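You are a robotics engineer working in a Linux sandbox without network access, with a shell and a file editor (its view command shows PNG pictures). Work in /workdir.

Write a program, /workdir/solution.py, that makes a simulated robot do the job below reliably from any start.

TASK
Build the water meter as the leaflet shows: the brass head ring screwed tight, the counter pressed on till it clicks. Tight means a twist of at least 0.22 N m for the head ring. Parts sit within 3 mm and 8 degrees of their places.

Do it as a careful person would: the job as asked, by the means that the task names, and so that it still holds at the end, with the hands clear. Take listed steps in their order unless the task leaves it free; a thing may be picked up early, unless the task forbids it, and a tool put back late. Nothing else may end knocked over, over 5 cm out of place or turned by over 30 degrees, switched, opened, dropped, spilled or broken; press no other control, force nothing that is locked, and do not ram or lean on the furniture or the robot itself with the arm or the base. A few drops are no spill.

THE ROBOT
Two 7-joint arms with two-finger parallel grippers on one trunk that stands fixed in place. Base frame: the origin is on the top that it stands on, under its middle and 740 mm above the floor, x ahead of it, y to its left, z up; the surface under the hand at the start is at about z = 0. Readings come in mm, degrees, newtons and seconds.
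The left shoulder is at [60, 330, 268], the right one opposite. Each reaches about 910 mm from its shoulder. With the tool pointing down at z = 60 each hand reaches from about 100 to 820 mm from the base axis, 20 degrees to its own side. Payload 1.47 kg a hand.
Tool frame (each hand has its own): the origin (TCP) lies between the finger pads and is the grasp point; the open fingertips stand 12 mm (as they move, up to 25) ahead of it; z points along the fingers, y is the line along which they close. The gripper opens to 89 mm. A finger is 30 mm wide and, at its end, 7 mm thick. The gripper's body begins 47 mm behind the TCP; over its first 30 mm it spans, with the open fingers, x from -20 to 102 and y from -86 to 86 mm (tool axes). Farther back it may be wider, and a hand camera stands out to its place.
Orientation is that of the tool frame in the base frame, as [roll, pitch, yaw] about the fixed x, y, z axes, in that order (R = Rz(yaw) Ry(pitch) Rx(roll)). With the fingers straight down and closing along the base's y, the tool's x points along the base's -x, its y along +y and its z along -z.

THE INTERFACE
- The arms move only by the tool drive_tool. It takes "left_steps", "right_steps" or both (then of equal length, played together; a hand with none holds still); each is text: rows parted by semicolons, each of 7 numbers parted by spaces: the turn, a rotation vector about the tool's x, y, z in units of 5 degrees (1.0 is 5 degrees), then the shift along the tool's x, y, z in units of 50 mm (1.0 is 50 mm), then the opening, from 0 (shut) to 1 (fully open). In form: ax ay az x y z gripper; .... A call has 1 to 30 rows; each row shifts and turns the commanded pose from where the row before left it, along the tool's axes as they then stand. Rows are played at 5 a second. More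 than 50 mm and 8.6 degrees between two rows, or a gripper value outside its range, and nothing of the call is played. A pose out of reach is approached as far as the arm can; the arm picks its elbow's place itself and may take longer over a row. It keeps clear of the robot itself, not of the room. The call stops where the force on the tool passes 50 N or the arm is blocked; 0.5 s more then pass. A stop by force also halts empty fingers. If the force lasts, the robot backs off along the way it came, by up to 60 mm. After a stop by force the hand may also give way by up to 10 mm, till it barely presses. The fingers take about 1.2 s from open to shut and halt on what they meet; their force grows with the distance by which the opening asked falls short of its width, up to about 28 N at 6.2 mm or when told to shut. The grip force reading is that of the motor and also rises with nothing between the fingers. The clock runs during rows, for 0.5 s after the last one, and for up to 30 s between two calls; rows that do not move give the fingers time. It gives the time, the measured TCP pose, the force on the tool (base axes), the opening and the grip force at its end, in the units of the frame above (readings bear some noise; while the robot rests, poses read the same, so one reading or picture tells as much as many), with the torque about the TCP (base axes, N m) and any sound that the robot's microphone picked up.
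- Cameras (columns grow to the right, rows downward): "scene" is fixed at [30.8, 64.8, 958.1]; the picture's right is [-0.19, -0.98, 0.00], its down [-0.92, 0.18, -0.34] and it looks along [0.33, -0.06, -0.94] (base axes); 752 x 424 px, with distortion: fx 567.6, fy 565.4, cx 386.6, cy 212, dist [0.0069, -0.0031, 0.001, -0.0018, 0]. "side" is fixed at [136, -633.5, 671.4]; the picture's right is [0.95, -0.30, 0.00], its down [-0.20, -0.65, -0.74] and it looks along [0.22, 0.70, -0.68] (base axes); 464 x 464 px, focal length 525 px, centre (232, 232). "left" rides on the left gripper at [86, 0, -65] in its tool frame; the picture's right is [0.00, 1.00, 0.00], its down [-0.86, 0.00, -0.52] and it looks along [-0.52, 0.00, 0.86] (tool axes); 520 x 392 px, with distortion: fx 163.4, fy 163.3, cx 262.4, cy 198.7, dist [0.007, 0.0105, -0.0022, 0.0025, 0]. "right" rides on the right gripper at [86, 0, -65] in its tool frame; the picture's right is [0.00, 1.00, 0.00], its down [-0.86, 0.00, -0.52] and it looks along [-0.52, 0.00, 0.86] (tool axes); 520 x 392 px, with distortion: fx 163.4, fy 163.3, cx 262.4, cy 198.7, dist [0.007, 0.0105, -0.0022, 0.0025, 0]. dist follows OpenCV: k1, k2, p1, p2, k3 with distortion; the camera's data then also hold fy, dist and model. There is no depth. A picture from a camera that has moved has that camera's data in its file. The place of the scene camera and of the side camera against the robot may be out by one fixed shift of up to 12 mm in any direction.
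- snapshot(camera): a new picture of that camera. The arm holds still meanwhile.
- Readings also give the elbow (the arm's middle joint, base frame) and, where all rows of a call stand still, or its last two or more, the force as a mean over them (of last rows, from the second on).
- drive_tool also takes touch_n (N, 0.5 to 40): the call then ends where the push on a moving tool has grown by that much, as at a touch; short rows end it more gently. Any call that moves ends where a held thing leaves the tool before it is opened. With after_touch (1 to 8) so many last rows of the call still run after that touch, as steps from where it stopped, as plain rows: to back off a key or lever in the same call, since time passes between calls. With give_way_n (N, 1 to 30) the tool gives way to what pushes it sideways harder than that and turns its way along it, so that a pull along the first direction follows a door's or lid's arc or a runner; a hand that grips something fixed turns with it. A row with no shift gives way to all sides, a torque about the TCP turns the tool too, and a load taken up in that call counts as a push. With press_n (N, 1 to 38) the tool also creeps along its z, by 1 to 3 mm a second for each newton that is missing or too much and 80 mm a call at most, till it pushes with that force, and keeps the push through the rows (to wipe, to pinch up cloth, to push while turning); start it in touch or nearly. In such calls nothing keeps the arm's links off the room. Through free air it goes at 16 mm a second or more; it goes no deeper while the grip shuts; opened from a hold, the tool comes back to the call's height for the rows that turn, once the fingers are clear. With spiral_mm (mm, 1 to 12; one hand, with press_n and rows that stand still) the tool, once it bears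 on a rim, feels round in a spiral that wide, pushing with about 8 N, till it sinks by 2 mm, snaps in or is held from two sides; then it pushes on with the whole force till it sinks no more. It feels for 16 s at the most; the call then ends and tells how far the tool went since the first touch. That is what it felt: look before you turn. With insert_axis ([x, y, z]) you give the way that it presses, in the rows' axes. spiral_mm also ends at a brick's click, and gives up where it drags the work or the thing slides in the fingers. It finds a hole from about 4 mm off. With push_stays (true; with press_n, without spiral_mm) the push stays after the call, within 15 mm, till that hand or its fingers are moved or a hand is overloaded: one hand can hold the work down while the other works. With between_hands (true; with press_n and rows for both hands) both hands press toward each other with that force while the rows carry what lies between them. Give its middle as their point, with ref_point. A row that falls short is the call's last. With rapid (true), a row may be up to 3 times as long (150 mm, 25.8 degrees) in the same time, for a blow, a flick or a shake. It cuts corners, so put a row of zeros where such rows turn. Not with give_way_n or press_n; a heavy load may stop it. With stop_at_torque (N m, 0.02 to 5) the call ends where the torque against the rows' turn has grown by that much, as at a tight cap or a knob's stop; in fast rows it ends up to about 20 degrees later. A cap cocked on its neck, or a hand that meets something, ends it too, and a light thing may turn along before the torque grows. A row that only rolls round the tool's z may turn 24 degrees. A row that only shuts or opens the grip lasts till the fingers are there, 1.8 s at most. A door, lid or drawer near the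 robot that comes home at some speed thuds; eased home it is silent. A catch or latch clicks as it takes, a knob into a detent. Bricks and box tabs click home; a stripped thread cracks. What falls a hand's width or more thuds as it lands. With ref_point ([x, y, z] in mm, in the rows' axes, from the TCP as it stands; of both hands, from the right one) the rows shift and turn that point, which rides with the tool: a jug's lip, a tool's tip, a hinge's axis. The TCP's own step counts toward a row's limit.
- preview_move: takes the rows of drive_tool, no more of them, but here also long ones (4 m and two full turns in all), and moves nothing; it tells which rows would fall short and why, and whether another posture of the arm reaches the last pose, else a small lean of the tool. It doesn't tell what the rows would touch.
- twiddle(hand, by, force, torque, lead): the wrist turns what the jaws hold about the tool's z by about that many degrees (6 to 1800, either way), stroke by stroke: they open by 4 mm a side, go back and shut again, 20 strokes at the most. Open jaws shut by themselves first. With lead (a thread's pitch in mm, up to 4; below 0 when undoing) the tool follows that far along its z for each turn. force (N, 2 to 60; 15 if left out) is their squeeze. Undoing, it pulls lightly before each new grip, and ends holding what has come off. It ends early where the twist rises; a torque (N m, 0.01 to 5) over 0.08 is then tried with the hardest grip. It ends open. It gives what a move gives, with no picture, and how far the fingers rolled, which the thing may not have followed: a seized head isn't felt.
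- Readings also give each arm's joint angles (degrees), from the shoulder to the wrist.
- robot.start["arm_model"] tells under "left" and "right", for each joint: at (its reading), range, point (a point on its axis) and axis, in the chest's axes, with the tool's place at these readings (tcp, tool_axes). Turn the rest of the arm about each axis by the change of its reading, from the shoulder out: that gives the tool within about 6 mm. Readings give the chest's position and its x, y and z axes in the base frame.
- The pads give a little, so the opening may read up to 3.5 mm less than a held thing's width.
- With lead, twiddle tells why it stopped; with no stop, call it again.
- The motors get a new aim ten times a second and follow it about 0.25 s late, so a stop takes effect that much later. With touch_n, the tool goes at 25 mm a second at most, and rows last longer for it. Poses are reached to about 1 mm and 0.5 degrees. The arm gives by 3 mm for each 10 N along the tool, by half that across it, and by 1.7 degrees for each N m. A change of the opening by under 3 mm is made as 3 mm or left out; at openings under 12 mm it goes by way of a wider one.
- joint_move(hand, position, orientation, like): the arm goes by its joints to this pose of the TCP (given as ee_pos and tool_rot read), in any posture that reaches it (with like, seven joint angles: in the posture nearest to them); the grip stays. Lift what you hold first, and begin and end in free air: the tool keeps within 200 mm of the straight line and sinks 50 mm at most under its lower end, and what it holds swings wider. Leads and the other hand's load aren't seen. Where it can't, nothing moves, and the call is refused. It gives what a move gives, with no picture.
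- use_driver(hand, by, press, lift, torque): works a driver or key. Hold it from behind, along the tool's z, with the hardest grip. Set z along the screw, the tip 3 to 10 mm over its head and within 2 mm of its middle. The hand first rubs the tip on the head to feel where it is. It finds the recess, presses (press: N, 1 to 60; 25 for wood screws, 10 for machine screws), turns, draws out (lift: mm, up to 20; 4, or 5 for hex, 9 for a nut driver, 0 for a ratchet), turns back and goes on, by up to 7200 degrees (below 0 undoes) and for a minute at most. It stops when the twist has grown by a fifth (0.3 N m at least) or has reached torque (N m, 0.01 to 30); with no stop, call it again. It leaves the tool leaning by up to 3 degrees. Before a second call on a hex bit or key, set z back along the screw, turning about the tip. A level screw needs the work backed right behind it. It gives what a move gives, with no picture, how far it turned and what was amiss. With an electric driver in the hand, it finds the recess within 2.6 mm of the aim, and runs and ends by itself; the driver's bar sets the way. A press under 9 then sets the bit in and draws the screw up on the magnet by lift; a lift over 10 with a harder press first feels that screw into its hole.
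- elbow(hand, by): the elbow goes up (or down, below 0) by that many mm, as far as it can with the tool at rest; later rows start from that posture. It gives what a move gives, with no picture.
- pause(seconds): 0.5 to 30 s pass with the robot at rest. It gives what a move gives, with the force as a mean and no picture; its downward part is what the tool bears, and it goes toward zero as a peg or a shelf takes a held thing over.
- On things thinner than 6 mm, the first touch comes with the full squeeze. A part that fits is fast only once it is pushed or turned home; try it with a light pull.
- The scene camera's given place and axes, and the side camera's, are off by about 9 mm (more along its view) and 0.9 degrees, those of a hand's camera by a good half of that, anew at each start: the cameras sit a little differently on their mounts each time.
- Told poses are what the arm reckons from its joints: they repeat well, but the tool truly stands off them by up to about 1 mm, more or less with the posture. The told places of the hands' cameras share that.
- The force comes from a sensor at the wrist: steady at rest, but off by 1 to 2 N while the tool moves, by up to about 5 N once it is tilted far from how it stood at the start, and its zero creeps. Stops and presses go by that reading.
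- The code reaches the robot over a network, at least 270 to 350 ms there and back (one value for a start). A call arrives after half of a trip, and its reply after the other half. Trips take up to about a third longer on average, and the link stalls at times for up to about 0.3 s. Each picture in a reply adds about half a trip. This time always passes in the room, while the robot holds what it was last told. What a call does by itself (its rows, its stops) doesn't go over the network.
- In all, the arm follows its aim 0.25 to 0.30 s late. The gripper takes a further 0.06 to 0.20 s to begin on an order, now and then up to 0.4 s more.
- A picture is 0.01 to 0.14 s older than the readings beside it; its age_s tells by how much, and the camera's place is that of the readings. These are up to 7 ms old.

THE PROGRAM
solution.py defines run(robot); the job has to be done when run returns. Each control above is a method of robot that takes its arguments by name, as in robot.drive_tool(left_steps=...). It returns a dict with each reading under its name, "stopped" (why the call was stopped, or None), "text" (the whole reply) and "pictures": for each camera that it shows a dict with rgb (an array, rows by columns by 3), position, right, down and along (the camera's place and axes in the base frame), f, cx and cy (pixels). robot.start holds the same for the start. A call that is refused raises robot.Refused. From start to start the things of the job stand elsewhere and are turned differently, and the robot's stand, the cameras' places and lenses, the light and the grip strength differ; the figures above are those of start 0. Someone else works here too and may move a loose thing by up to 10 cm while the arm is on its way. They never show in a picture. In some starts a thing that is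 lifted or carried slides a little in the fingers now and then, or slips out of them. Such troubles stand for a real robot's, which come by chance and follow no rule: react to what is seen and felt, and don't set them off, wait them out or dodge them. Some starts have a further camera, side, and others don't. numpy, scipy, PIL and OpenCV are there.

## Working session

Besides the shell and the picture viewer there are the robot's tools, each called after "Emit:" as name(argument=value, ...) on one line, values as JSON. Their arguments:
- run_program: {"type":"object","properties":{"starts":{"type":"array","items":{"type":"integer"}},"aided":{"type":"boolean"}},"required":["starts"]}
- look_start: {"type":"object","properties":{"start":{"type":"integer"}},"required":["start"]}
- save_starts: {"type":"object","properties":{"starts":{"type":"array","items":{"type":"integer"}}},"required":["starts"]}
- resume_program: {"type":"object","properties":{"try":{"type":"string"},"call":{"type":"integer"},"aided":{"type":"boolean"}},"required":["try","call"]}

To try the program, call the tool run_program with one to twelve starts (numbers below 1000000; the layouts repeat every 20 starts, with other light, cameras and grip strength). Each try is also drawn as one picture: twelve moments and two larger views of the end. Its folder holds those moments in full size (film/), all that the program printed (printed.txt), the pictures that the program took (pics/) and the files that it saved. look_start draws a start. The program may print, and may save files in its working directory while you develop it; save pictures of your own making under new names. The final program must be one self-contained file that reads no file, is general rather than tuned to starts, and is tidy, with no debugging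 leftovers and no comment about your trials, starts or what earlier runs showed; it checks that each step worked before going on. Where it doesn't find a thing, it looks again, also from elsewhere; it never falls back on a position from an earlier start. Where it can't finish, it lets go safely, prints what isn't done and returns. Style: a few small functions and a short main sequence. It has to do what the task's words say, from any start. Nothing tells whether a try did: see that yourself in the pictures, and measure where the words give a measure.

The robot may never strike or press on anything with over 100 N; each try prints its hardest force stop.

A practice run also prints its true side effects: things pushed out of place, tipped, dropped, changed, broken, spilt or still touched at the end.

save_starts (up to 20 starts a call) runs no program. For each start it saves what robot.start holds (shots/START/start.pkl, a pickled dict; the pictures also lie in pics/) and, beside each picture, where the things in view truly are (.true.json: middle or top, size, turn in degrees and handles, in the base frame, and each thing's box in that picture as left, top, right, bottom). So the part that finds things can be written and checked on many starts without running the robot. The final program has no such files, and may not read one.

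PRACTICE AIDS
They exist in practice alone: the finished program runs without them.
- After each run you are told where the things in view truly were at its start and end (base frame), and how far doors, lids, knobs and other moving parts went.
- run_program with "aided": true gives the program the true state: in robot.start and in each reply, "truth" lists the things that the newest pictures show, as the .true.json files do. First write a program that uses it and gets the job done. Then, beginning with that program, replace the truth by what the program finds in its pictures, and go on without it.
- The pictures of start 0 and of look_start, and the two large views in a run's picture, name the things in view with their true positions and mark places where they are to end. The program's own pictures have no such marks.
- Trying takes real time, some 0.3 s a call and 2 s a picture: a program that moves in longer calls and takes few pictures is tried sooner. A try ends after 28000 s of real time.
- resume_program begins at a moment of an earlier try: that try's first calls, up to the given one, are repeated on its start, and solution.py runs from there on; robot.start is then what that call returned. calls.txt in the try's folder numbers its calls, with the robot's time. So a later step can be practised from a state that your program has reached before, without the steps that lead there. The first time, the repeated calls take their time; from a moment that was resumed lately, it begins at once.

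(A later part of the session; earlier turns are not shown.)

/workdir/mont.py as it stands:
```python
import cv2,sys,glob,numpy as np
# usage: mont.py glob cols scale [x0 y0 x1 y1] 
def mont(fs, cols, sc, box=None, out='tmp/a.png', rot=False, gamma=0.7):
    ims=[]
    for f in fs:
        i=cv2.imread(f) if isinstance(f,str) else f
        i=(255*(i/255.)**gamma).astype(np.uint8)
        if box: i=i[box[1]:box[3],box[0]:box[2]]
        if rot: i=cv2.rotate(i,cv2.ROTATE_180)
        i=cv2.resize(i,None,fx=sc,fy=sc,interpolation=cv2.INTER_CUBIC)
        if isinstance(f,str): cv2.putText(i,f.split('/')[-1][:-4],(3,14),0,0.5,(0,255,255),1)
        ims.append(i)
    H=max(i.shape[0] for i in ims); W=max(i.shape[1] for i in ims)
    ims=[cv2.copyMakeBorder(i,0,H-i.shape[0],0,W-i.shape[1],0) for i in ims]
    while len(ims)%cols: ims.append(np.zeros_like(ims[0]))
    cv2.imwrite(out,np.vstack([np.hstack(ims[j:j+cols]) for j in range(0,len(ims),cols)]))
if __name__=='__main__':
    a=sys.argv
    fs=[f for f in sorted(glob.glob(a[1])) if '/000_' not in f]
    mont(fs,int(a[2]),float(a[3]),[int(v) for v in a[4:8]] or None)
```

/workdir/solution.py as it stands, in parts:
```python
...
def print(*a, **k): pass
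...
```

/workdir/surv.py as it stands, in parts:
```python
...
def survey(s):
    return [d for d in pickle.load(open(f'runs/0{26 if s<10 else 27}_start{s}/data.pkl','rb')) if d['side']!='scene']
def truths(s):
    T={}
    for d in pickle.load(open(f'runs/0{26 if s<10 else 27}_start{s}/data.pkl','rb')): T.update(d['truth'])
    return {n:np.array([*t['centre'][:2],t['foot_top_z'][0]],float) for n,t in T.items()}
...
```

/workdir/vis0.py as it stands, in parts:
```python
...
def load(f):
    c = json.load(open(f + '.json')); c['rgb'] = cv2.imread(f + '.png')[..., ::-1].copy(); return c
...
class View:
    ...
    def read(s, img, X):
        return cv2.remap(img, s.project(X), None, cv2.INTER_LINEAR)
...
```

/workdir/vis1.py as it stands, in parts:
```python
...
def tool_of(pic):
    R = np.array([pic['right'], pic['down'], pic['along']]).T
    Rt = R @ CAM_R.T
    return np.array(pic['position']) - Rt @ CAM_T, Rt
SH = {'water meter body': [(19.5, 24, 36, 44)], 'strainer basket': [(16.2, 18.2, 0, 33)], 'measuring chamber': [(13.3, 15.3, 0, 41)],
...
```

View /workdir/tmp/a.png

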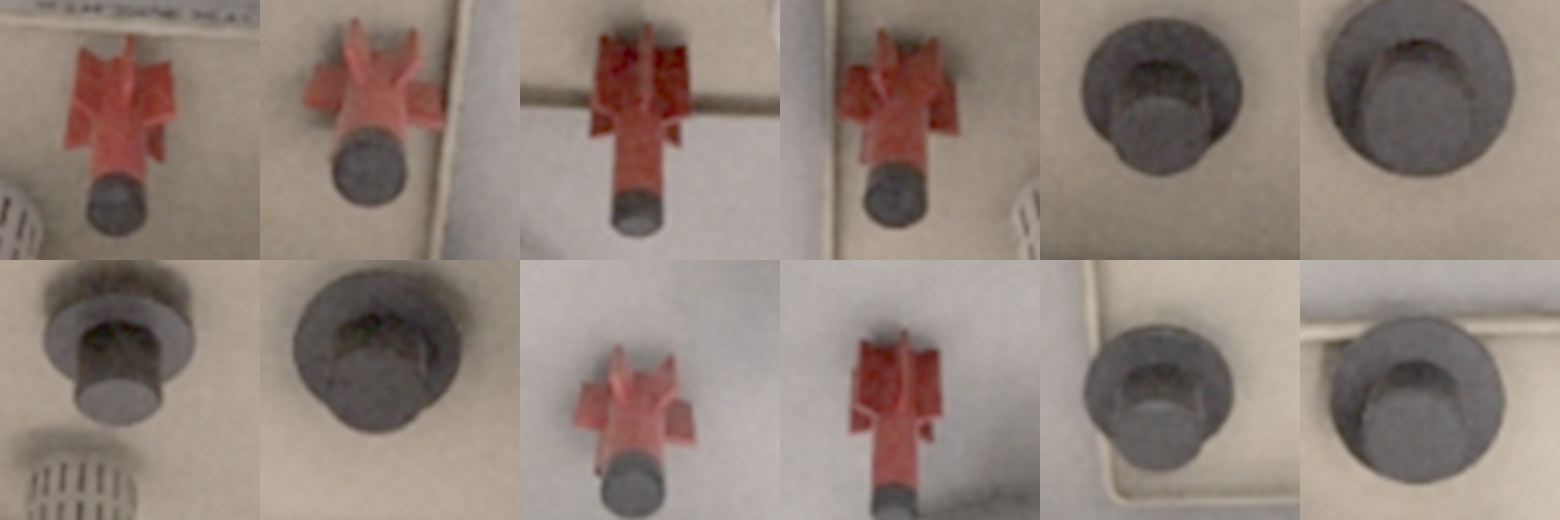

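```bash
cd /workdir && mkdir -p src && cat > src/a_head.py <<'E'
"""Builds the water meter: finds each part with the hand cameras, stacks it in the body,
screws the head ring tight and presses the counter on. Units: mm, degrees, newtons."""
from collections import namedtuple

import cv2
import numpy as np
from scipy.ndimage import maximum_filter
from scipy.sparse import csr_matrix
from scipy.sparse.csgraph import dijkstra
from scipy.spatial.distance import cdist
from scipy.spatial.transform import Rotation as Rot

rng = np.random.default_rng(1)
UP = np.array([0.0, 0.0, 1.0])
OPEN = 88.7

# A part is a pile of tubes (inner radius, outer radius, low, high) about its axis, with circles of
# known colour (radius, height, colour). It is gripped `depth` below its top, where it is `width` wide.
# `seat` is the height of its foot in the finished meter.
Part = namedtuple('Part', 'name tubes colours width depth seat vanes', defaults=[0])
BODY = Part('body', [(20, 23.5, 37, 44.1)], [(21.7, 44.1, 'brass'), (45, 8, 'plate')], 47, 0, 0)
STRAINER = Part('strainer basket', [(16.3, 18.5, 0, 33.3)],
                [(18.5, 14, 'slots'), (18.5, 22, 'slots'), (17.4, 33.3, 'white')], 36.4, 8, 20)
CHAMBER = Part('measuring chamber', [(13.4, 15.6, 0, 41.2)],
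               [(15.6, 10, 'blue'), (15.6, 30, 'blue'), (12, 41.2, 'blue')], 30.6, 8, 22)
IMPELLER = Part('impeller', [(0, 5.4, 41.8, 46.8), (0, 5.4, 21, 41.8)],
                [(5.4, 10, 'red'), (5.4, 28, 'red'), (2.5, 46.8, 'black')], 10.9, 9, 26, 6)
COVER = Part('chamber cover', [(0, 18.2, 7, 9.3), (0, 9.8, 9.3, 25.5)],
             [(15, 9.3, 'black'), (6, 25.5, 'black')], 20, 11, 57)
SEAL = Part('sealing ring', [(19.4, 23.7, 0, 7.8)], [(21.5, 7.8, 'green')], 47.4, 7, 44)
HEAD = Part('head ring', [(10.8, 27.5, 0, 34.2)], [(16, 34.2, 'brass'), (24, 34.2, 'brass')], 54.9, 20, 37)
COUNTER = Part('counter', [(0, 20, 23.9, 24.4), (0, 21.5, 0, 23.9)],
               [(21.5, 8, 'teal'), (21.5, 16, 'teal'), (17, 24.4, 'white')], 42.9, 11, 71)
STEPS = [STRAINER, CHAMBER, IMPELLER, COVER, SEAL, HEAD, COUNTER]

# Where a thing is: its foot, its axes, and how well the pictures bear that out.
Place = namedtuple('Place', 'p R score', defaults=[np.eye(3), 0.0])


class Stuck(Exception):
    """A step did not work out."""


def height(part):
    return max(tube[3] for tube in part.tubes)


def tip(opening):
    """How far the fingertips stand ahead of the TCP."""
    return np.sqrt(55 ** 2 - (opening / 2 - 8.9) ** 2) - 30.0


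def turned(vector):
    return Rot.from_rotvec(vector, degrees=True).as_matrix()

E
cat > src/b_vision.py <<'E'

# ---------------------------------------------------------------- seeing

# Middle and spread of log brightness, log red/green, log blue/green and local contrast, against the table.
COLOURS = {
    'brass': ((-0.3, 0.26, -0.85, 0), (0.9, 0.18, 0.35, 9)), 'plate': ((-0.65, -0.07, 0.12, 0), (0.35, 0.1, 0.12, 9)),
    'blue': ((-1.1, -0.65, 0.68, 0), (0.9, 0.4, 0.3, 9)), 'red': ((-1.3, 1.05, -0.15, 0), (0.9, 0.45, 0.3, 9)),
    'green': ((-0.6, -0.7, -0.46, 0), (0.8, 0.35, 0.17, 9)), 'teal': ((-0.85, -0.52, -0.05, 0), (0.7, 0.24, 0.13, 9)),
    'black': ((-1.35, 0, 0.03, 0), (0.5, 0.15, 0.15, 9)), 'white': ((0.4, 0, 0, 0), (0.4, 0.08, 0.09, 9)),
    'slots': ((-0.15, 0.03, -0.04, 0.14), (0.35, 0.07, 0.09, 0.07))}
FINGER_EDGES = [((-11, 0.15, -2.4), (11, 0.15, -2.4)), ((-14.5, 0.15, -30), (-14.5, 0.15, -5)),
                ((15.5, 7.05, -4.5), (15.5, 7.05, -14)), ((15.2, 2.5, -3), (15.2, 5.5, -3))]
CAMERA_AT = np.array([86.0, 0.0, -65.0])
CAMERA_AXES = turned([0, -31.13, 0]) @ turned([0, 0, 90])


def likeness(tone, colour):
    middle, spread = np.float32(COLOURS[colour])
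    return np.exp(-0.5 * np.square((tone - middle) / spread).sum(-1))


def log_colours(rgb):
    red, green, blue = np.moveaxis(np.log(np.maximum(rgb, 0) + 4), -1, 0)
    return np.stack([green, red - green, blue - green], -1)


def grey_point(pictures):
    """A camera's colour cast: the commonest tint in its pictures is the table's."""
    tints = np.vstack([log_colours(cv2.resize(np.float32(p['rgb'][:230]), (100, 50), interpolation=cv2.INTER_AREA))
                       .reshape(-1, 3)[:, 1:] for p in pictures])
    tint = np.zeros(2)
    for reach in (0.3, 0.15, 0.1, 0.07, 0.05, 0.04, 0.04, 0.04):
        tint = np.median(tints[np.linalg.norm(tints - tint, axis=1) < reach], 0)
    return tint


class View:
    """A hand camera's picture, straightened, with its edge directions and colours."""

    def __init__(self, picture, opening, mount=np.zeros(6), tint=(0, 0)):
        told = np.array([picture['right'], picture['down'], picture['along']]).T
        self.eye, self.R = picture['position'] + told @ mount[:3], told @ turned(mount[3:])
        self.tool = told @ CAMERA_AXES.T
        self.tcp, self.opening = picture['position'] - self.tool @ CAMERA_AT, opening
        K = np.array([[picture['f'], 0, picture['cx'] - 0.5], [0, picture.get('fy', picture['f']), picture['cy'] - 0.5],
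                      [0, 0, 1]])
        self.K = K * [[2], [2], [1]]
        size = tuple(2 * n for n in picture['rgb'].shape[1::-1])
        maps = cv2.initUndistortRectifyMap(K, np.array(picture.get('dist', [0] * 5), float), None, self.K, size, cv2.CV_32FC1)
        rgb = cv2.remap(np.float32(picture['rgb']), *maps, cv2.INTER_CUBIC, borderMode=cv2.BORDER_REPLICATE)
        rgb = cv2.GaussianBlur(rgb, (0, 0), 1)
        gx, gy = cv2.Scharr(rgb, -1, 1, 0), cv2.Scharr(rgb, -1, 0, 1)
        energy = (gx * gx + gy * gy).sum(2)
        usual = cv2.GaussianBlur(energy, (0, 0), 6) + 6 * np.median(energy[::4, ::4])
        edges = np.dstack([(gx * gx - gy * gy).sum(2) / usual, (2 * gx * gy).sum(2) / usual])
        self.edges = [cv2.GaussianBlur(edges, (0, 0), 3) * 2, edges]
        tone = log_colours(rgb)
        tone -= np.float32([np.median(tone[:460:4, ::4, 0]), *tint])
        detail = np.square(tone[..., 0] - cv2.GaussianBlur(tone[..., 0], (0, 0), 3))
        self.tone = np.dstack([tone, np.sqrt(cv2.GaussianBlur(detail, (0, 0), 3))])
        self.free = self.hand_mask(size)

    def hand_mask(self, size):
        """1 where the hand is not in the way."""
        y, z = self.opening / 2, tip(self.opening)
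        blade, knuckle = [(y, z - 2.5), (y + 7, z - 2.5), (y, z - 40)], [(y, z - 36), (y + 14, z - 17), (y + 26, z - 40)]
        shapes = [[(x, side * y, z) for x in (-15.5, 15.5) for y, z in shape]
                  for side in (1, -1) for shape in (blade, knuckle + [(75, -60), (20, -60)])]
        free = np.ones(size[::-1], np.float32)
        for shape in shapes + [[(x, y, -47) for x in (-21, 60) for y in (-80, 80)]]:
            cv2.fillConvexPoly(free, cv2.convexHull(np.int32(self.project(shape @ self.tool.T + self.tcp))), 0)
        return cv2.erode(free, np.ones((7, 7)))

    def project(self, X):
        P = np.float32(X - self.eye) @ np.float32(self.K @ self.R.T).T
        return P[..., :2] / np.maximum(P[..., 2:], 1)

    def sample(self, image, X):
        return cv2.remap(image, self.project(X), None, cv2.INTER_LINEAR)

    def match(self, X, T, sharp=True):
        """How strongly the picture has edges through the points X that run along T."""
        uv = self.project(X)
        du, dv = np.moveaxis(self.project(X + T) - uv, -1, 0)
        field = cv2.remap(self.edges[sharp], uv, None, cv2.INTER_LINEAR)
        return ((dv * dv - du * du) * field[..., 0] - 2 * du * dv * field[..., 1]) / (du * du + dv * dv + 1e-6)


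def climb(score, spread, count=200, rounds=12):
    """Cross-entropy search for the parameters that score best, on blurred edges first."""
    mean, cov = np.zeros(len(spread)), np.diag(np.square(spread, dtype=float))
    for k in range(rounds):
        trials = rng.multivariate_normal(mean, cov, count * (3 if k == 0 else 1))
        best = trials[np.argsort(-score(trials, k > 3))[:count // 10]]
        mean, cov = best.mean(0), 0.75 * np.cov(best.T) + 0.25 * cov
    return mean, score(mean[None], True)[0]


def line(a, b, step=1.5):
    """Points and their directions."""
    X = np.linspace(a, b, max(6, int(np.linalg.norm(np.subtract(b, a)) / step)))
    return np.c_[X, np.tile((X[1] - X[0]) / np.linalg.norm(X[1] - X[0]), (len(X), 1))]


def circle(r, z, step=1.5):
    a = np.linspace(0, 2 * np.pi, max(8, int(2 * np.pi * r / step)), endpoint=False)
    return np.c_[r * np.cos(a), r * np.sin(a), 0 * a + z, -np.sin(a), np.cos(a), 0 * a]


def find_mount(view):
    """How the camera sits on the hand (shift and turn in its own axes), from the fingers in its picture."""
    E = np.vstack([line(a, b) for a, b in FINGER_EDGES]) + [0, view.opening / 2, tip(view.opening), 0, 0, 0]
    E = np.vstack([E, E * [1, -1, 1, 1, -1, 1]])
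    X, T = (E[:, :3] - CAMERA_AT) @ CAMERA_AXES, E[:, 3:] @ CAMERA_AXES

    def score(mounts, sharp):
        back = turned(mounts[:, 3:]) @ view.R.T
        return (view.match((X - mounts[:, None, :3]) @ back + view.eye, T @ back, sharp).mean(1)
                - 0.1 * np.square(mounts[:, 3:]).sum(1))
    return climb(score, [4, 4, 6, 0.3, 0.3, 0.3], 300, 20)[0]


def outline(part, eye):
    """Edge points, directions and weights of a part as seen from `eye`; creases weigh less than silhouettes."""
    pieces = []
    for inner, outer, low, high in part.tubes:
        for r, z, facing in ((outer, high, eye[2] > high), (outer, low, eye[2] < low), (inner, high, -1)):
            C = circle(r, z)[:999 if r else 0]
            pieces.append(np.c_[C, np.where(facing * ((eye - C[:, :3])[:, :2] * C[:, :2]).sum(1) > 0, 0.4, 1)])
        if np.hypot(*eye[:2]) > 1.5 * outer and high - low > 3:
            for a in np.arctan2(eye[1], eye[0]) + np.array([-1, 1]) * np.arccos(outer / np.hypot(*eye[:2])):
                L = line(*[(outer * np.cos(a), outer * np.sin(a), z) for z in (low + 1, high - 1)], 2.5)
                pieces.append(np.c_[L, np.ones(len(L))])
    for k in range(part.vanes):
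        corners = np.array([(8, 0, 0), (12.4, 0, 0), (12.4, 0, 18), (8, 0, 18)]) @ turned(UP * 360 * k / part.vanes)
        L = np.vstack([line(a, b) for a, b in zip(corners, corners[1:])])
        pieces.append(np.c_[L, np.full(len(L), 0.35)])
    return np.vstack(pieces)


def in_sight(view, X, things):
    """Which points are in the picture and hidden neither by the hand nor by the (part, place) things."""
    rays = view.eye - X
    rays = X[:, None] + (rays / np.linalg.norm(rays, axis=1)[:, None])[:, None] * np.arange(1, 90)[:, None]
    seen = view.sample(view.free, X[None])[0] > 0.5
    for part, place in things:
        local = (rays - place.p) @ place.R
        r, z = np.hypot(local[..., 0], local[..., 1]), local[..., 2]
        for inner, outer, low, high in part.tubes:
            seen &= ~((r >= inner * 1.02) & (r < outer - 0.3) & (z > low + 0.3) & (z < high - 0.3)).any(1)
    return seen


def scorer(view, part, place, others):
    """A function that tells how well the part fits the picture at each of many places near this one."""
    def visible(points):
        return points[in_sight(view, points[:, :3] @ place.R.T + place.p, [(part, place), *others])]
    E = visible(outline(part, (view.eye - place.p) @ place.R))
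    spots = [(visible(circle(r, z, 4))[:, :3], colour) for r, z, colour in part.colours]
    spots = [(S, colour) for S, colour in spots if len(S) > 2]

    def score(p, R, sharp):
        if len(E) < 20 or not spots:
            return np.zeros(len(p))
        Rt = R.transpose(0, 2, 1)
        edge = view.match(E[:, :3] @ Rt + p[:, None], E[:, 3:6] @ Rt, sharp) @ E[:, 6] / (E[:, 6].sum() + 8)
        hues = [likeness(view.sample(view.tone, S @ Rt + p[:, None]), colour).mean(1) for S, colour in spots]
        return (edge + 1) * np.exp(np.log(np.add(hues, 0.02)).mean(0))
    return score


def fit(views, part, place, spread, others=(), axes=np.eye(3)):
    """The best place near this one; `spread` says how far it may shift along and turn about the axes."""
    scores = [scorer(view, part, place, others) for view in views]
    middle = place.R[:, 2] * (part.tubes[0][2] + height(part)) / 2

    def moved(steps):
        turn = turned(steps[:, 3:5] @ axes[:, :2].T)
        return (place.p + middle + steps[:, :3] @ axes.T - turn @ middle,
                turn @ place.R @ turned(steps[:, 5:] * UP))
    step, score = climb(lambda steps, sharp: np.mean([s(*moved(steps), sharp) for s in scores], 0),
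                        [*spread, 20 * bool(part.vanes)])
    p, R = moved(step[None])
    return Place(p[0], R[0], score)


def candidates(view, part, count=5):
    """Spots on the table that have the part's colour."""
    _, level, colour = part.colours[0]
    grid = np.stack(np.meshgrid(np.arange(-90, 560, 3.0), np.arange(-690, 690, 3.0), [level + 3.0]), -1)[:, :, 0]
    hue = likeness(view.sample(view.tone, grid), colour) * view.sample(view.free, grid)
    hue = cv2.GaussianBlur(hue, (0, 0), part.colours[0][0] / 4 + 1)
    peaks = np.argwhere((hue == maximum_filter(hue, 9)) & (hue > 0.03))
    return [grid[i, j] * [1, 1, 0] + 3 * UP for i, j in sorted(peaks, key=lambda ij: -hue[tuple(ij)])[:count]]

E
cat > te.py <<'E'
import pickle,time,sys
exec(open('src/a_head.py').read()+open('src/b_vision.py').read())
from surv import survey,truths
np.set_printoptions(suppress=True,precision=2,linewidth=200)
NAME=lambda p:'water meter body' if p is BODY else p.name
res={}
for s in map(int,sys.argv[1:]):
    T=truths(s); D=survey(s); V=[]; t0=time.time()
    for sd in ('left','right'):
        G=[d for d in D if d['side']==sd]
        m=find_mount(View(G[0]['pic'],G[0]['w'])); tint=grey_point([d['pic'] for d in G])
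        V+=[View(d['pic'],d['w'],m,tint) for d in G]
    txt=''
    for part in [BODY]+STEPS:
        F=[fit([v],part,Place(c),[6,6,0,0,0]) for v in V for c in candidates(v,part)]
        e=np.array([np.hypot(*(f.p-T[NAME(part)])[:2]) for f in F]); q=np.array([f.score for f in F])
        bad=np.argmax(q*(e>15)); txt+=f'{part.name[:5]} {np.sort(np.r_[0,0,q[e<15]])[::-1][:2].round(1)}/{(q*(e>15)).max():.1f}  '
        res[s,part.name]=(F,e)
    print(s,txt,round(time.time()-t0))
E
python te.py 0 1 2 3 4 5 & python te.py 6 7 8 9 10 11; wait
```

```text
6 body [1.7 1.4]/0.8  strai [1.  0.8]/1.1  measu [1.5 1.3]/0.1  impel [2.2 1.8]/1.3  chamb [3.  2.8]/1.4  seali [1.5 0.9]/0.0  head  [3.7 3.4]/1.3  count [2.8 2.7]/0.3   18
7 body [1.8 1.5]/0.8  strai [1.6 1.5]/1.1  measu [2.1 1.9]/0.6  impel [1.7 1.6]/0.4  chamb [3.1 3.1]/2.1  seali [2.8 2.8]/0.0  head  [3.6 3.6]/1.4  count [2.8 2.8]/0.2   16
8 body [1.8 1.7]/0.7  strai [2.  1.9]/1.0  measu [1.8 1.4]/0.7  impel [2.2 2. ]/0.4  chamb [2.9 2.2]/1.7  seali [2.8 2.1]/0.0  head  [4.1 4. ]/1.2  count [3.2 3.2]/0.2   15
9 body [1.8 1.7]/0.6  strai [1.5 1.4]/1.3  measu [1.7 1.6]/0.2  impel [2.  1.8]/1.2  chamb [3.1 2.8]/1.7  seali [1.  0.9]/0.0  head  [3.8 2.6]/1.0  count [2.8 2.6]/0.8   16
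10 body [1.8 1.7]/0.6  strai [1.9 1.7]/0.9  measu [1.9 1.6]/0.1  impel [2.3 2.3]/1.9  chamb [3.1 2.9]/1.7  seali [2.1 1.9]/0.0  head  [3.1 2.7]/0.9  count [2.9 2.8]/0.4   17
11 body [1.8 1.5]/0.7  strai [2.4 2.3]/0.9  measu [1.7 1.3]/0.1  impel [2.  1.7]/1.3  chamb [3.2 2.9]/1.7  seali [2.6 2.2]/0.0  head  [3.  2.9]/1.1  count [3.  2.9]/0.3   18
0 body [1.9 1.6]/0.7  strai [2.2 2.1]/0.9  measu [2.  1.7]/0.1  impel [2.1 2. ]/0.4  chamb [3.1 2.9]/1.9  seali [2.2 2. ]/0.0  head  [4.2 3.5]/0.9  count [2.9 2.7]/0.3   16
1 body [1.7 1.4]/0.7  strai [0. 0.]/0.8  measu [1.7 1.5]/0.1  impel [1.6 1.6]/0.4  chamb [2.9 2.8]/1.9  seali [2.4 2.2]/0.1  head  [3.8 3.6]/0.9  count [2.9 2.8]/0.2   16
2 body [1.9 1.9]/0.8  strai [2. 2.]/1.1  measu [1.6 1.6]/0.2  impel [1.5 1.2]/1.3  chamb [2.8 2.7]/1.5  seali [2.3 2.3]/0.0  head  [3.1 3. ]/1.2  count [3.  2.7]/0.2   18
3 body [2.  1.7]/0.7  strai [2.5 2.2]/0.8  measu [1.8 1.7]/0.1  impel [1.7 1.7]/0.4  chamb [2.8 2.6]/2.4  seali [2.7 2.5]/0.0  head  [3.8 3.6]/1.3  count [2.9 2.7]/0.2   18
4 body [1.9 1.6]/0.7  strai [2.5 2.1]/1.3  measu [1.6 1.2]/0.8  impel [1.3 1.2]/0.5  chamb [3.3 2.7]/1.4  seali [1.7 1.5]/0.0  head  [3.6 3.5]/1.0  count [3. 3.]/0.8   17
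5 body [1.9 1.9]/0.7  strai [1.7 1.2]/1.0  measu [1.8 1.6]/0.2  impel [2.5 2.1]/1.5  chamb [3.9 3.6]/1.6  seali [3.  2.9]/0.0  head  [4.  3.1]/1.4  count [3.2 3.1]/0.3   18
```

```bash
cd /workdir && cat > dbg.py <<'E'
def overlay(v, part, place, others=(), half=60, zoom=2, gamma=.6):
    E = outline(part, (v.eye - place.p) @ place.R); X = E[:, :3] @ place.R.T + place.p
    X = X[in_sight(v, X, [(part, place), *others])]
    im = (255 * (np.clip(v.rgb, 0, 255) / 255) ** gamma).astype(np.uint8)[..., ::-1].copy()
    cv2.drawContours(im, cv2.findContours(np.uint8(v.free), cv2.RETR_LIST, cv2.CHAIN_APPROX_SIMPLE)[0], -1, (0, 255, 0), 1)
    c = np.clip(v.project(place.p + place.R[:, 2] * height(part) / 2), 0, [1039, 783]).astype(int)
    im = cv2.copyMakeBorder(im, half, half, half, half, 0)[c[1]:c[1] + 2 * half, c[0]:c[0] + 2 * half]
    im = cv2.resize(im, None, fx=zoom, fy=zoom, interpolation=cv2.INTER_CUBIC)
    for u, w in (v.project(X) - c + half + 0.5) * zoom - 0.5: im[int(np.clip(round(w), 0, len(im) - 1)), int(np.clip(round(u), 0, len(im) - 1))] = (255, 0, 255)
    cv2.putText(im, f'{part.name[:6]} {place.score:.1f} {place.p.round().astype(int)}', (2, 12), 0, .4, (0, 255, 255), 1)
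    return im
E
sed -i 's/        gx, gy = cv2.Scharr(rgb/        self.rgb = rgb  #DBG\n&/' src/b_vision.py
cat > te.py <<'E'
import pickle,time,sys
exec(open('src/a_head.py').read()+open('src/b_vision.py').read()+open('dbg.py').read())
from surv import survey,truths
from mont import mont
np.set_printoptions(suppress=True,precision=2,linewidth=200)
NAME=lambda p:'water meter body' if p is BODY else p.name
ims=[]
for s in map(int,sys.argv[1:]):
    T=truths(s); D=survey(s); V=[]; t0=time.time()
    for sd in ('left','right'):
        G=[d for d in D if d['side']==sd]
        m=find_mount(View(G[0]['pic'],G[0]['w'])); tint=grey_point([d['pic'] for d in G])
        V+=[View(d['pic'],d['w'],m,tint) for d in G]
    for part in [STRAINER,IMPELLER,COVER]:
        F=[(fit([v],part,Place(c),[6,6,0,0,0]),v) for v in V for c in candidates(v,part)]
        e=np.array([np.hypot(*(f.p-T[NAME(part)])[:2]) for f,v in F]); q=np.array([f.score for f,v in F])
        f,v=F[np.argmax(q*(e>15))]; ims.append(overlay(v,part,f))
    for v in V[2:4]: ims.append(overlay(v,STRAINER,fit([v],STRAINER,Place(T[STRAINER.name]),[2,2,0,0,0])))
    ims.append(overlay(V[0],CHAMBER,fit([V[0]],CHAMBER,Place(T[CHAMBER.name]),[2,2,0,0,0])))
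mont(ims,6,1,gamma=1)
E
python te.py 1 3 6 9 10
```

```text
(no output)
```

View /workdir/tmp/a.png

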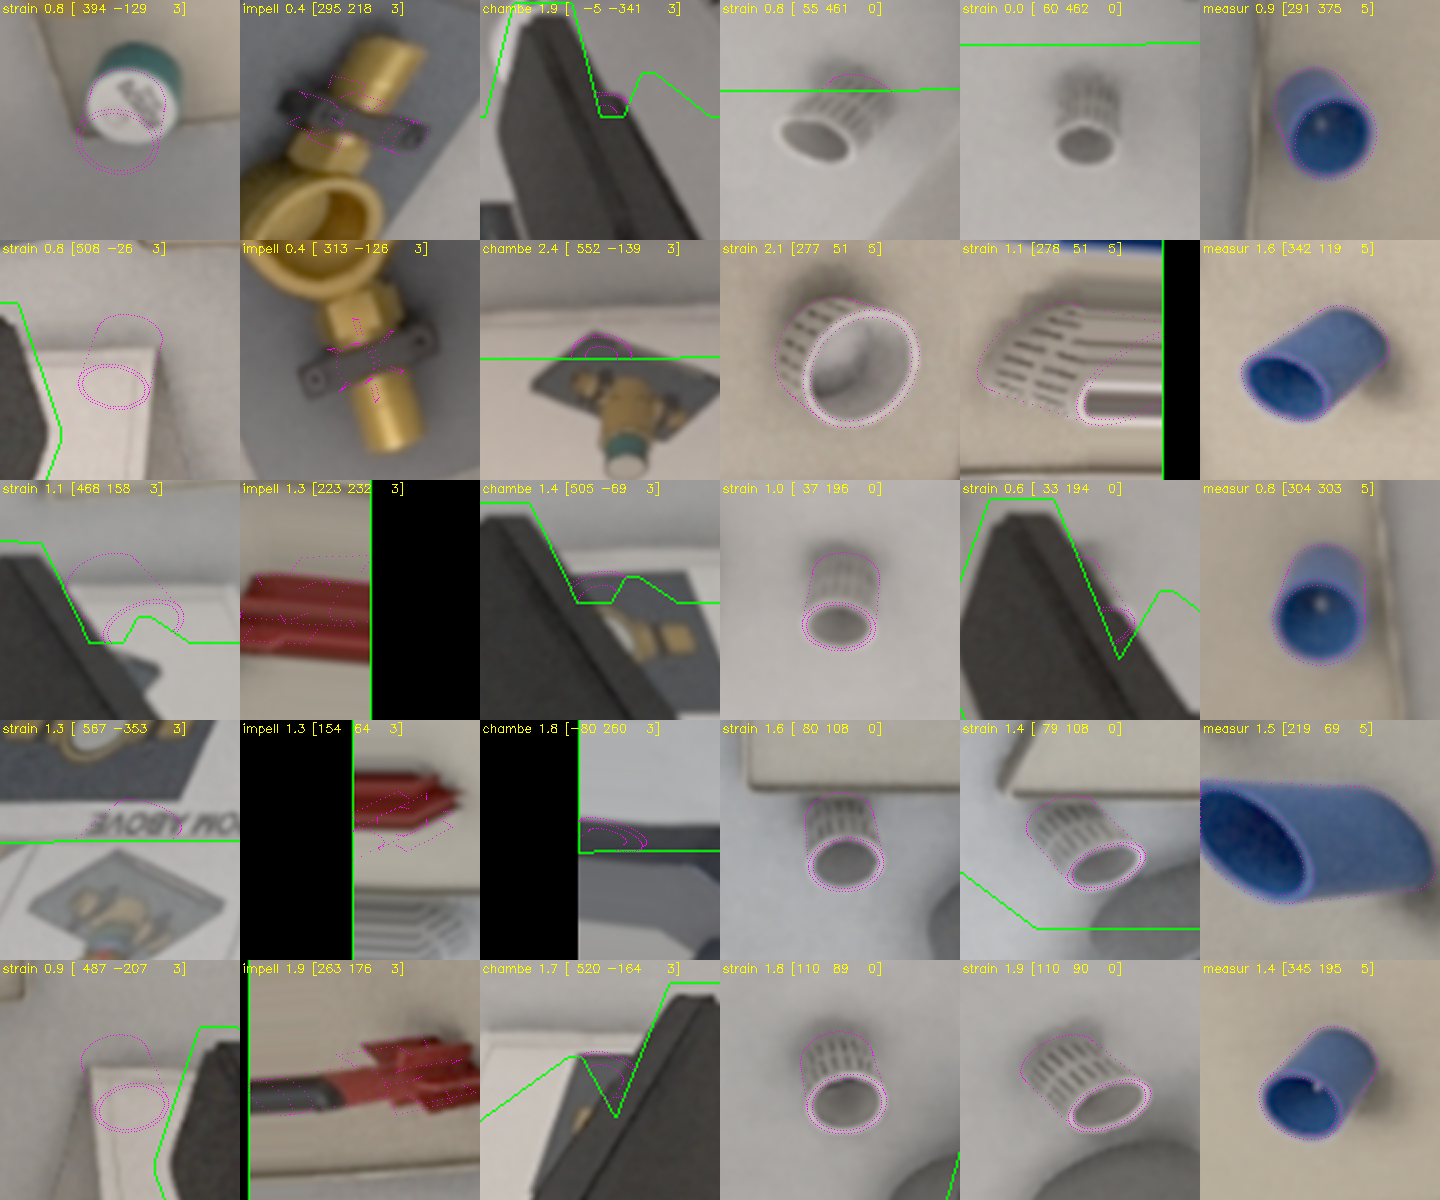

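```bash
cd /workdir && python - <<'E'
import re
s=open('src/b_vision.py').read()
a=s.index("        blade, knuckle ="); b=s.index("        return cv2.erode(free")
s=s[:a]+'''        finger = [[(y, z - 2.5), (y + 7, z - 2.5), (y, z - 40), (y + 10, z - 40)],
                  [(y + 4, z - 21), (y + 14, z - 21), (y + 24, z - 40), (y + 2, z - 50)],
                  [(y + 2, z - 42), (y + 22, z - 38), (58, -70), (10, -70)]]
        shapes = [[(x, side * y, z) for x in (-15.5, 15.5) for y, z in piece] for side in (1, -1) for piece in finger]
        free = np.ones(size[::-1], np.float32)
        for shape in shapes + [[(x, y, z) for x, z in ((25, -47), (25, -90)) for y in (-45, 45)]]:
            cv2.fillConvexPoly(free, cv2.convexHull(np.int32(self.project(shape @ self.tool.T + self.tcp))), 0)
'''+s[b:]
s=s.replace("self.tone = np.dstack([tone, np.sqrt(cv2.GaussianBlur(detail, (0, 0), 3))])","self.tone = np.dstack([tone, np.log(cv2.GaussianBlur(detail, (0, 0), 3) + 1e-5) / 2])")
s=s.replace("'slots': ((-0.15, 0.03, -0.04, 0.14), (0.35, 0.07, 0.09, 0.07))","'slots': ((-0.15, 0.03, -0.04, -2.3), (0.35, 0.07, 0.09, 0.9))").replace(", 9))",", 99))")
s=s.replace("(-1.1, -0.65, 0.68, 0), (0.9, 0.4, 0.3, 99)","(-1.0, -0.58, 0.6, 0), (0.9, 0.45, 0.3, 99)").replace("and local contrast","and log local contrast")
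open('src/b_vision.py','w').write(s)
E
cat > tf.py <<'E'
import pickle
exec(open('src/a_head.py').read()+open('src/b_vision.py').read()+open('dbg.py').read())
from mont import mont
M=pickle.load(open('tmp/smounts.pkl','rb')); ims=[]
for s,I in ((11,(0,2,4,5)),(16,(0,3))):
  D=pickle.load(open(f'runs/025_start{s}/data.pkl','rb'))
  for i in I:
    d=D[i]; v=View(d['pic'],d['w'],M[s,d['side']]); im=np.uint8(np.clip(v.rgb*1.5,0,255))[...,::-1].copy()
    cv2.drawContours(im, cv2.findContours(np.uint8(v.free), cv2.RETR_LIST, cv2.CHAIN_APPROX_SIMPLE)[0], -1, (0, 255, 0), 2); ims.append(im[380:])
mont(ims,2,.7,gamma=.7)
E
python tf.py
```

```text
(no output)
```

View /workdir/tmp/a.png

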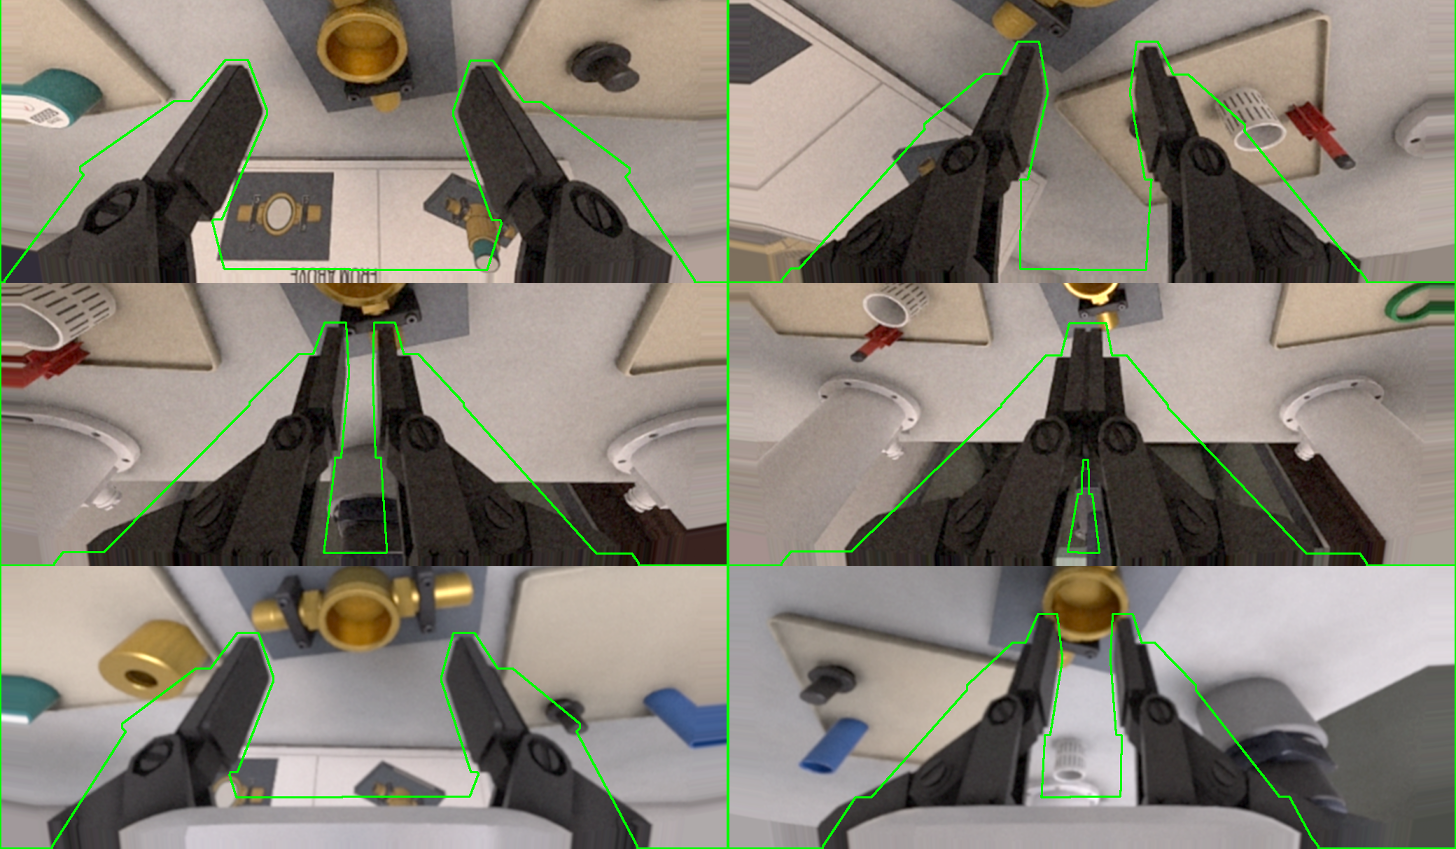

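```bash
cd /workdir && python - <<'E'
s=open('src/b_vision.py').read()
a=s.index("        finger = [[(y, z - 2.5)"); b=s.index("        return cv2.erode(free")
s=s[:a]+'''        blade = [(x, *yz) for x in (-15, 15.5) for yz in ((y, z - 2.5), (y + 7, z - 2.5), (y, z - 40), (y + 9, z - 40))]
        link = [(x, *yz) for x in (-15, 12) for yz in ((y + 4, z - 20), (y + 12, z - 20), (y, z - 50), (y + 18, z - 42),
                                                       (52, -70), (5, -70))]
        palm = [(25, y, z) for z in (-47, -90) for y in (-45, 45)]
        for shape in (blade, link, np.multiply(blade, [1, -1, 1]), np.multiply(link, [1, -1, 1]), palm):
            cv2.fillConvexPoly(free, cv2.convexHull(np.int32(self.project(shape @ self.tool.T + self.tcp))), 0)
'''+s[b:]
s=s.replace("self.free = self.hand_mask(size)","self.free = self.without_hand(cv2.remap(np.ones(picture['rgb'].shape[:2], np.float32), *maps, cv2.INTER_NEAREST))")
s=s.replace('''def hand_mask(self, size):
        """1 where the hand is not in the way."""''','''def without_hand(self, free):
        """Clears the mask where the hand is in the way."""''')
s+='''
def sightings(view, part, others=()):
    """Places where the part may stand in this picture."""
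    found = []
    for spot in candidates(view, part):
        place = fit([view], part, Place(spot), [6, 6, 0, 0, 0], others)
        rims = np.vstack([circle(tube[1], z, 4) for tube in part.tubes for z in tube[2:]])[:, :3]
        found.append(place._replace(score=place.score * view.sample(view.free, rims[None] + place.p).mean() ** 2))
    return found

'''
open('src/b_vision.py','w').write(s)
E
cat > te.py <<'E'
import pickle,time,sys
exec(open('src/a_head.py').read()+open('src/b_vision.py').read())
from surv import survey,truths
np.set_printoptions(suppress=True,precision=2,linewidth=200)
NAME=lambda p:'water meter body' if p is BODY else p.name
for s in map(int,sys.argv[1:]):
    T=truths(s); D=survey(s); V=[]; t0=time.time()
    for sd in ('left','right'):
        G=[d for d in D if d['side']==sd]
        m=find_mount(View(G[0]['pic'],G[0]['w'])); tint=grey_point([d['pic'] for d in G])
        V+=[View(d['pic'],d['w'],m,tint) for d in G]
    txt=''
    for part in [BODY]+STEPS:
        F=[f for v in V for f in sightings(v,part)]
        e=np.array([np.hypot(*(f.p-T[NAME(part)])[:2]) for f in F]); q=np.array([f.score for f in F])
        bad=np.argmax(q*(e>20)); good=(q*(e<20)).max(); txt+=f'{part.name[:3]} {good:.1f}/{(q*(e>20)).max():.1f}{F[bad].p[:2].round().astype(int) if q[bad]>.7*good else ""} '
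    print(s,txt,round(time.time()-t0))
E
python te.py 0 1 2 3 4 5 6 7 8 9 > tmp/o1 & python te.py 10 11 12 13 14 15 16 17 18 19 >tmp/o2; wait; cat tmp/o1 tmp/o2
```

```text
0 bod 1.9/0.7 str 2.2/1.1 mea 2.4/0.2 imp 2.1/0.4 cha 3.1/1.5 sea 2.0/0.0 hea 4.2/0.9 cou 2.9/0.3  16
1 bod 1.7/0.6 str 1.6/0.9 mea 2.0/0.2 imp 1.6/0.4 cha 2.9/1.3 sea 2.4/0.0 hea 3.8/0.9 cou 2.9/0.2  15
2 bod 1.9/0.5 str 2.2/0.9 mea 1.9/0.2 imp 1.5/0.4 cha 2.8/1.4 sea 2.3/0.0[ 272 -262] hea 3.1/1.1 cou 3.0/0.3  15
3 bod 2.0/0.5 str 2.6/1.0 mea 2.1/0.2 imp 1.7/0.4 cha 2.5/1.3 sea 2.7/0.0[ 255 -317] hea 3.8/1.3 cou 2.9/0.2  15
4 bod 1.9/0.5 str 2.6/1.2 mea 1.9/0.2 imp 1.3/0.3 cha 3.3/1.4 sea 1.7/0.0[  39 -219] hea 3.6/1.0 cou 3.0/0.8  13
5 bod 1.3/0.6 str 1.9/1.2 mea 2.1/0.2 imp 2.5/0.3 cha 3.9/1.6 sea 3.0/0.0[ 158 -328] hea 3.1/1.4 cou 3.2/0.4  14
6 bod 1.2/0.5 str 1.4/0.9 mea 1.9/0.2 imp 2.2/0.3 cha 3.0/1.4 sea 1.6/0.0[  39 -211] hea 3.7/1.3 cou 2.7/0.3  13
7 bod 1.8/0.5 str 2.0/1.2 mea 2.5/0.2 imp 1.7/0.4 cha 3.1/1.6 sea 2.8/0.0[ 239 -236] hea 3.6/1.4 cou 2.8/0.2  15
8 bod 1.8/0.7 str 2.2/1.1 mea 2.3/0.2 imp 2.2/0.3 cha 1.8/1.7[540 -77] sea 2.8/0.0 hea 4.0/1.2 cou 3.2/0.2  13
9 bod 1.8/0.6 str 1.8/1.1 mea 2.0/0.2 imp 2.0/0.3 cha 3.5/1.4 sea 1.0/0.0[  58 -417] hea 3.8/1.3 cou 2.8/0.8  12
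10 bod 1.8/0.4 str 2.2/1.0 mea 2.2/0.2 imp 2.3/0.3 cha 2.9/1.5 sea 2.1/0.0 hea 3.2/0.9 cou 2.9/0.3  14
11 bod 1.8/0.6 str 2.4/1.0 mea 1.9/0.2 imp 2.0/0.4 cha 2.9/1.5 sea 2.6/0.0[ 241 -320] hea 3.0/0.9 cou 3.0/0.3  15
12 bod 1.7/0.5 str 2.4/1.1 mea 1.8/0.2 imp 2.3/0.3 cha 3.0/1.4 sea 1.8/0.0 hea 3.4/1.0 cou 2.6/0.3  14
13 bod 1.8/0.4 str 2.4/1.0 mea 1.9/0.2 imp 2.0/0.3 cha 3.8/1.4 sea 1.8/0.0[  95 -225] hea 3.6/1.2 cou 2.8/0.4  14
14 bod 2.0/0.5 str 1.9/1.2 mea 1.9/0.2 imp 2.3/0.4 cha 3.2/1.2 sea 2.2/0.0[ 184 -364] hea 3.2/1.2 cou 2.5/0.2  13
15 bod 1.7/0.7 str 2.0/1.0 mea 2.2/0.2 imp 2.7/0.4 cha 3.9/1.7 sea 2.0/0.0[ 145 -228] hea 4.3/1.3 cou 3.2/0.3  13
16 bod 1.3/0.8 str 1.4/1.1[ 348 -385] mea 2.1/0.2 imp 2.2/0.3 cha 3.0/1.4 sea 2.5/0.0[ 197 -326] hea 3.3/0.9 cou 2.9/0.2  14
17 bod 1.8/0.7 str 2.8/1.1 mea 2.0/0.2 imp 1.8/0.4 cha 2.8/1.6 sea 3.0/0.0[ 284 -191] hea 4.2/0.8 cou 2.4/0.2  14
18 bod 1.6/0.4 str 1.9/1.0 mea 2.3/0.2 imp 2.3/0.3 cha 2.7/1.6 sea 3.1/0.0[ 211 -286] hea 4.3/1.1 cou 2.9/0.8  13
19 bod 1.9/0.6 str 2.5/0.9 mea 2.1/0.2 imp 2.4/0.3 cha 3.6/1.5 sea 1.9/0.0[  78 -186] hea 3.2/0.9 cou 2.9/0.4  12
```

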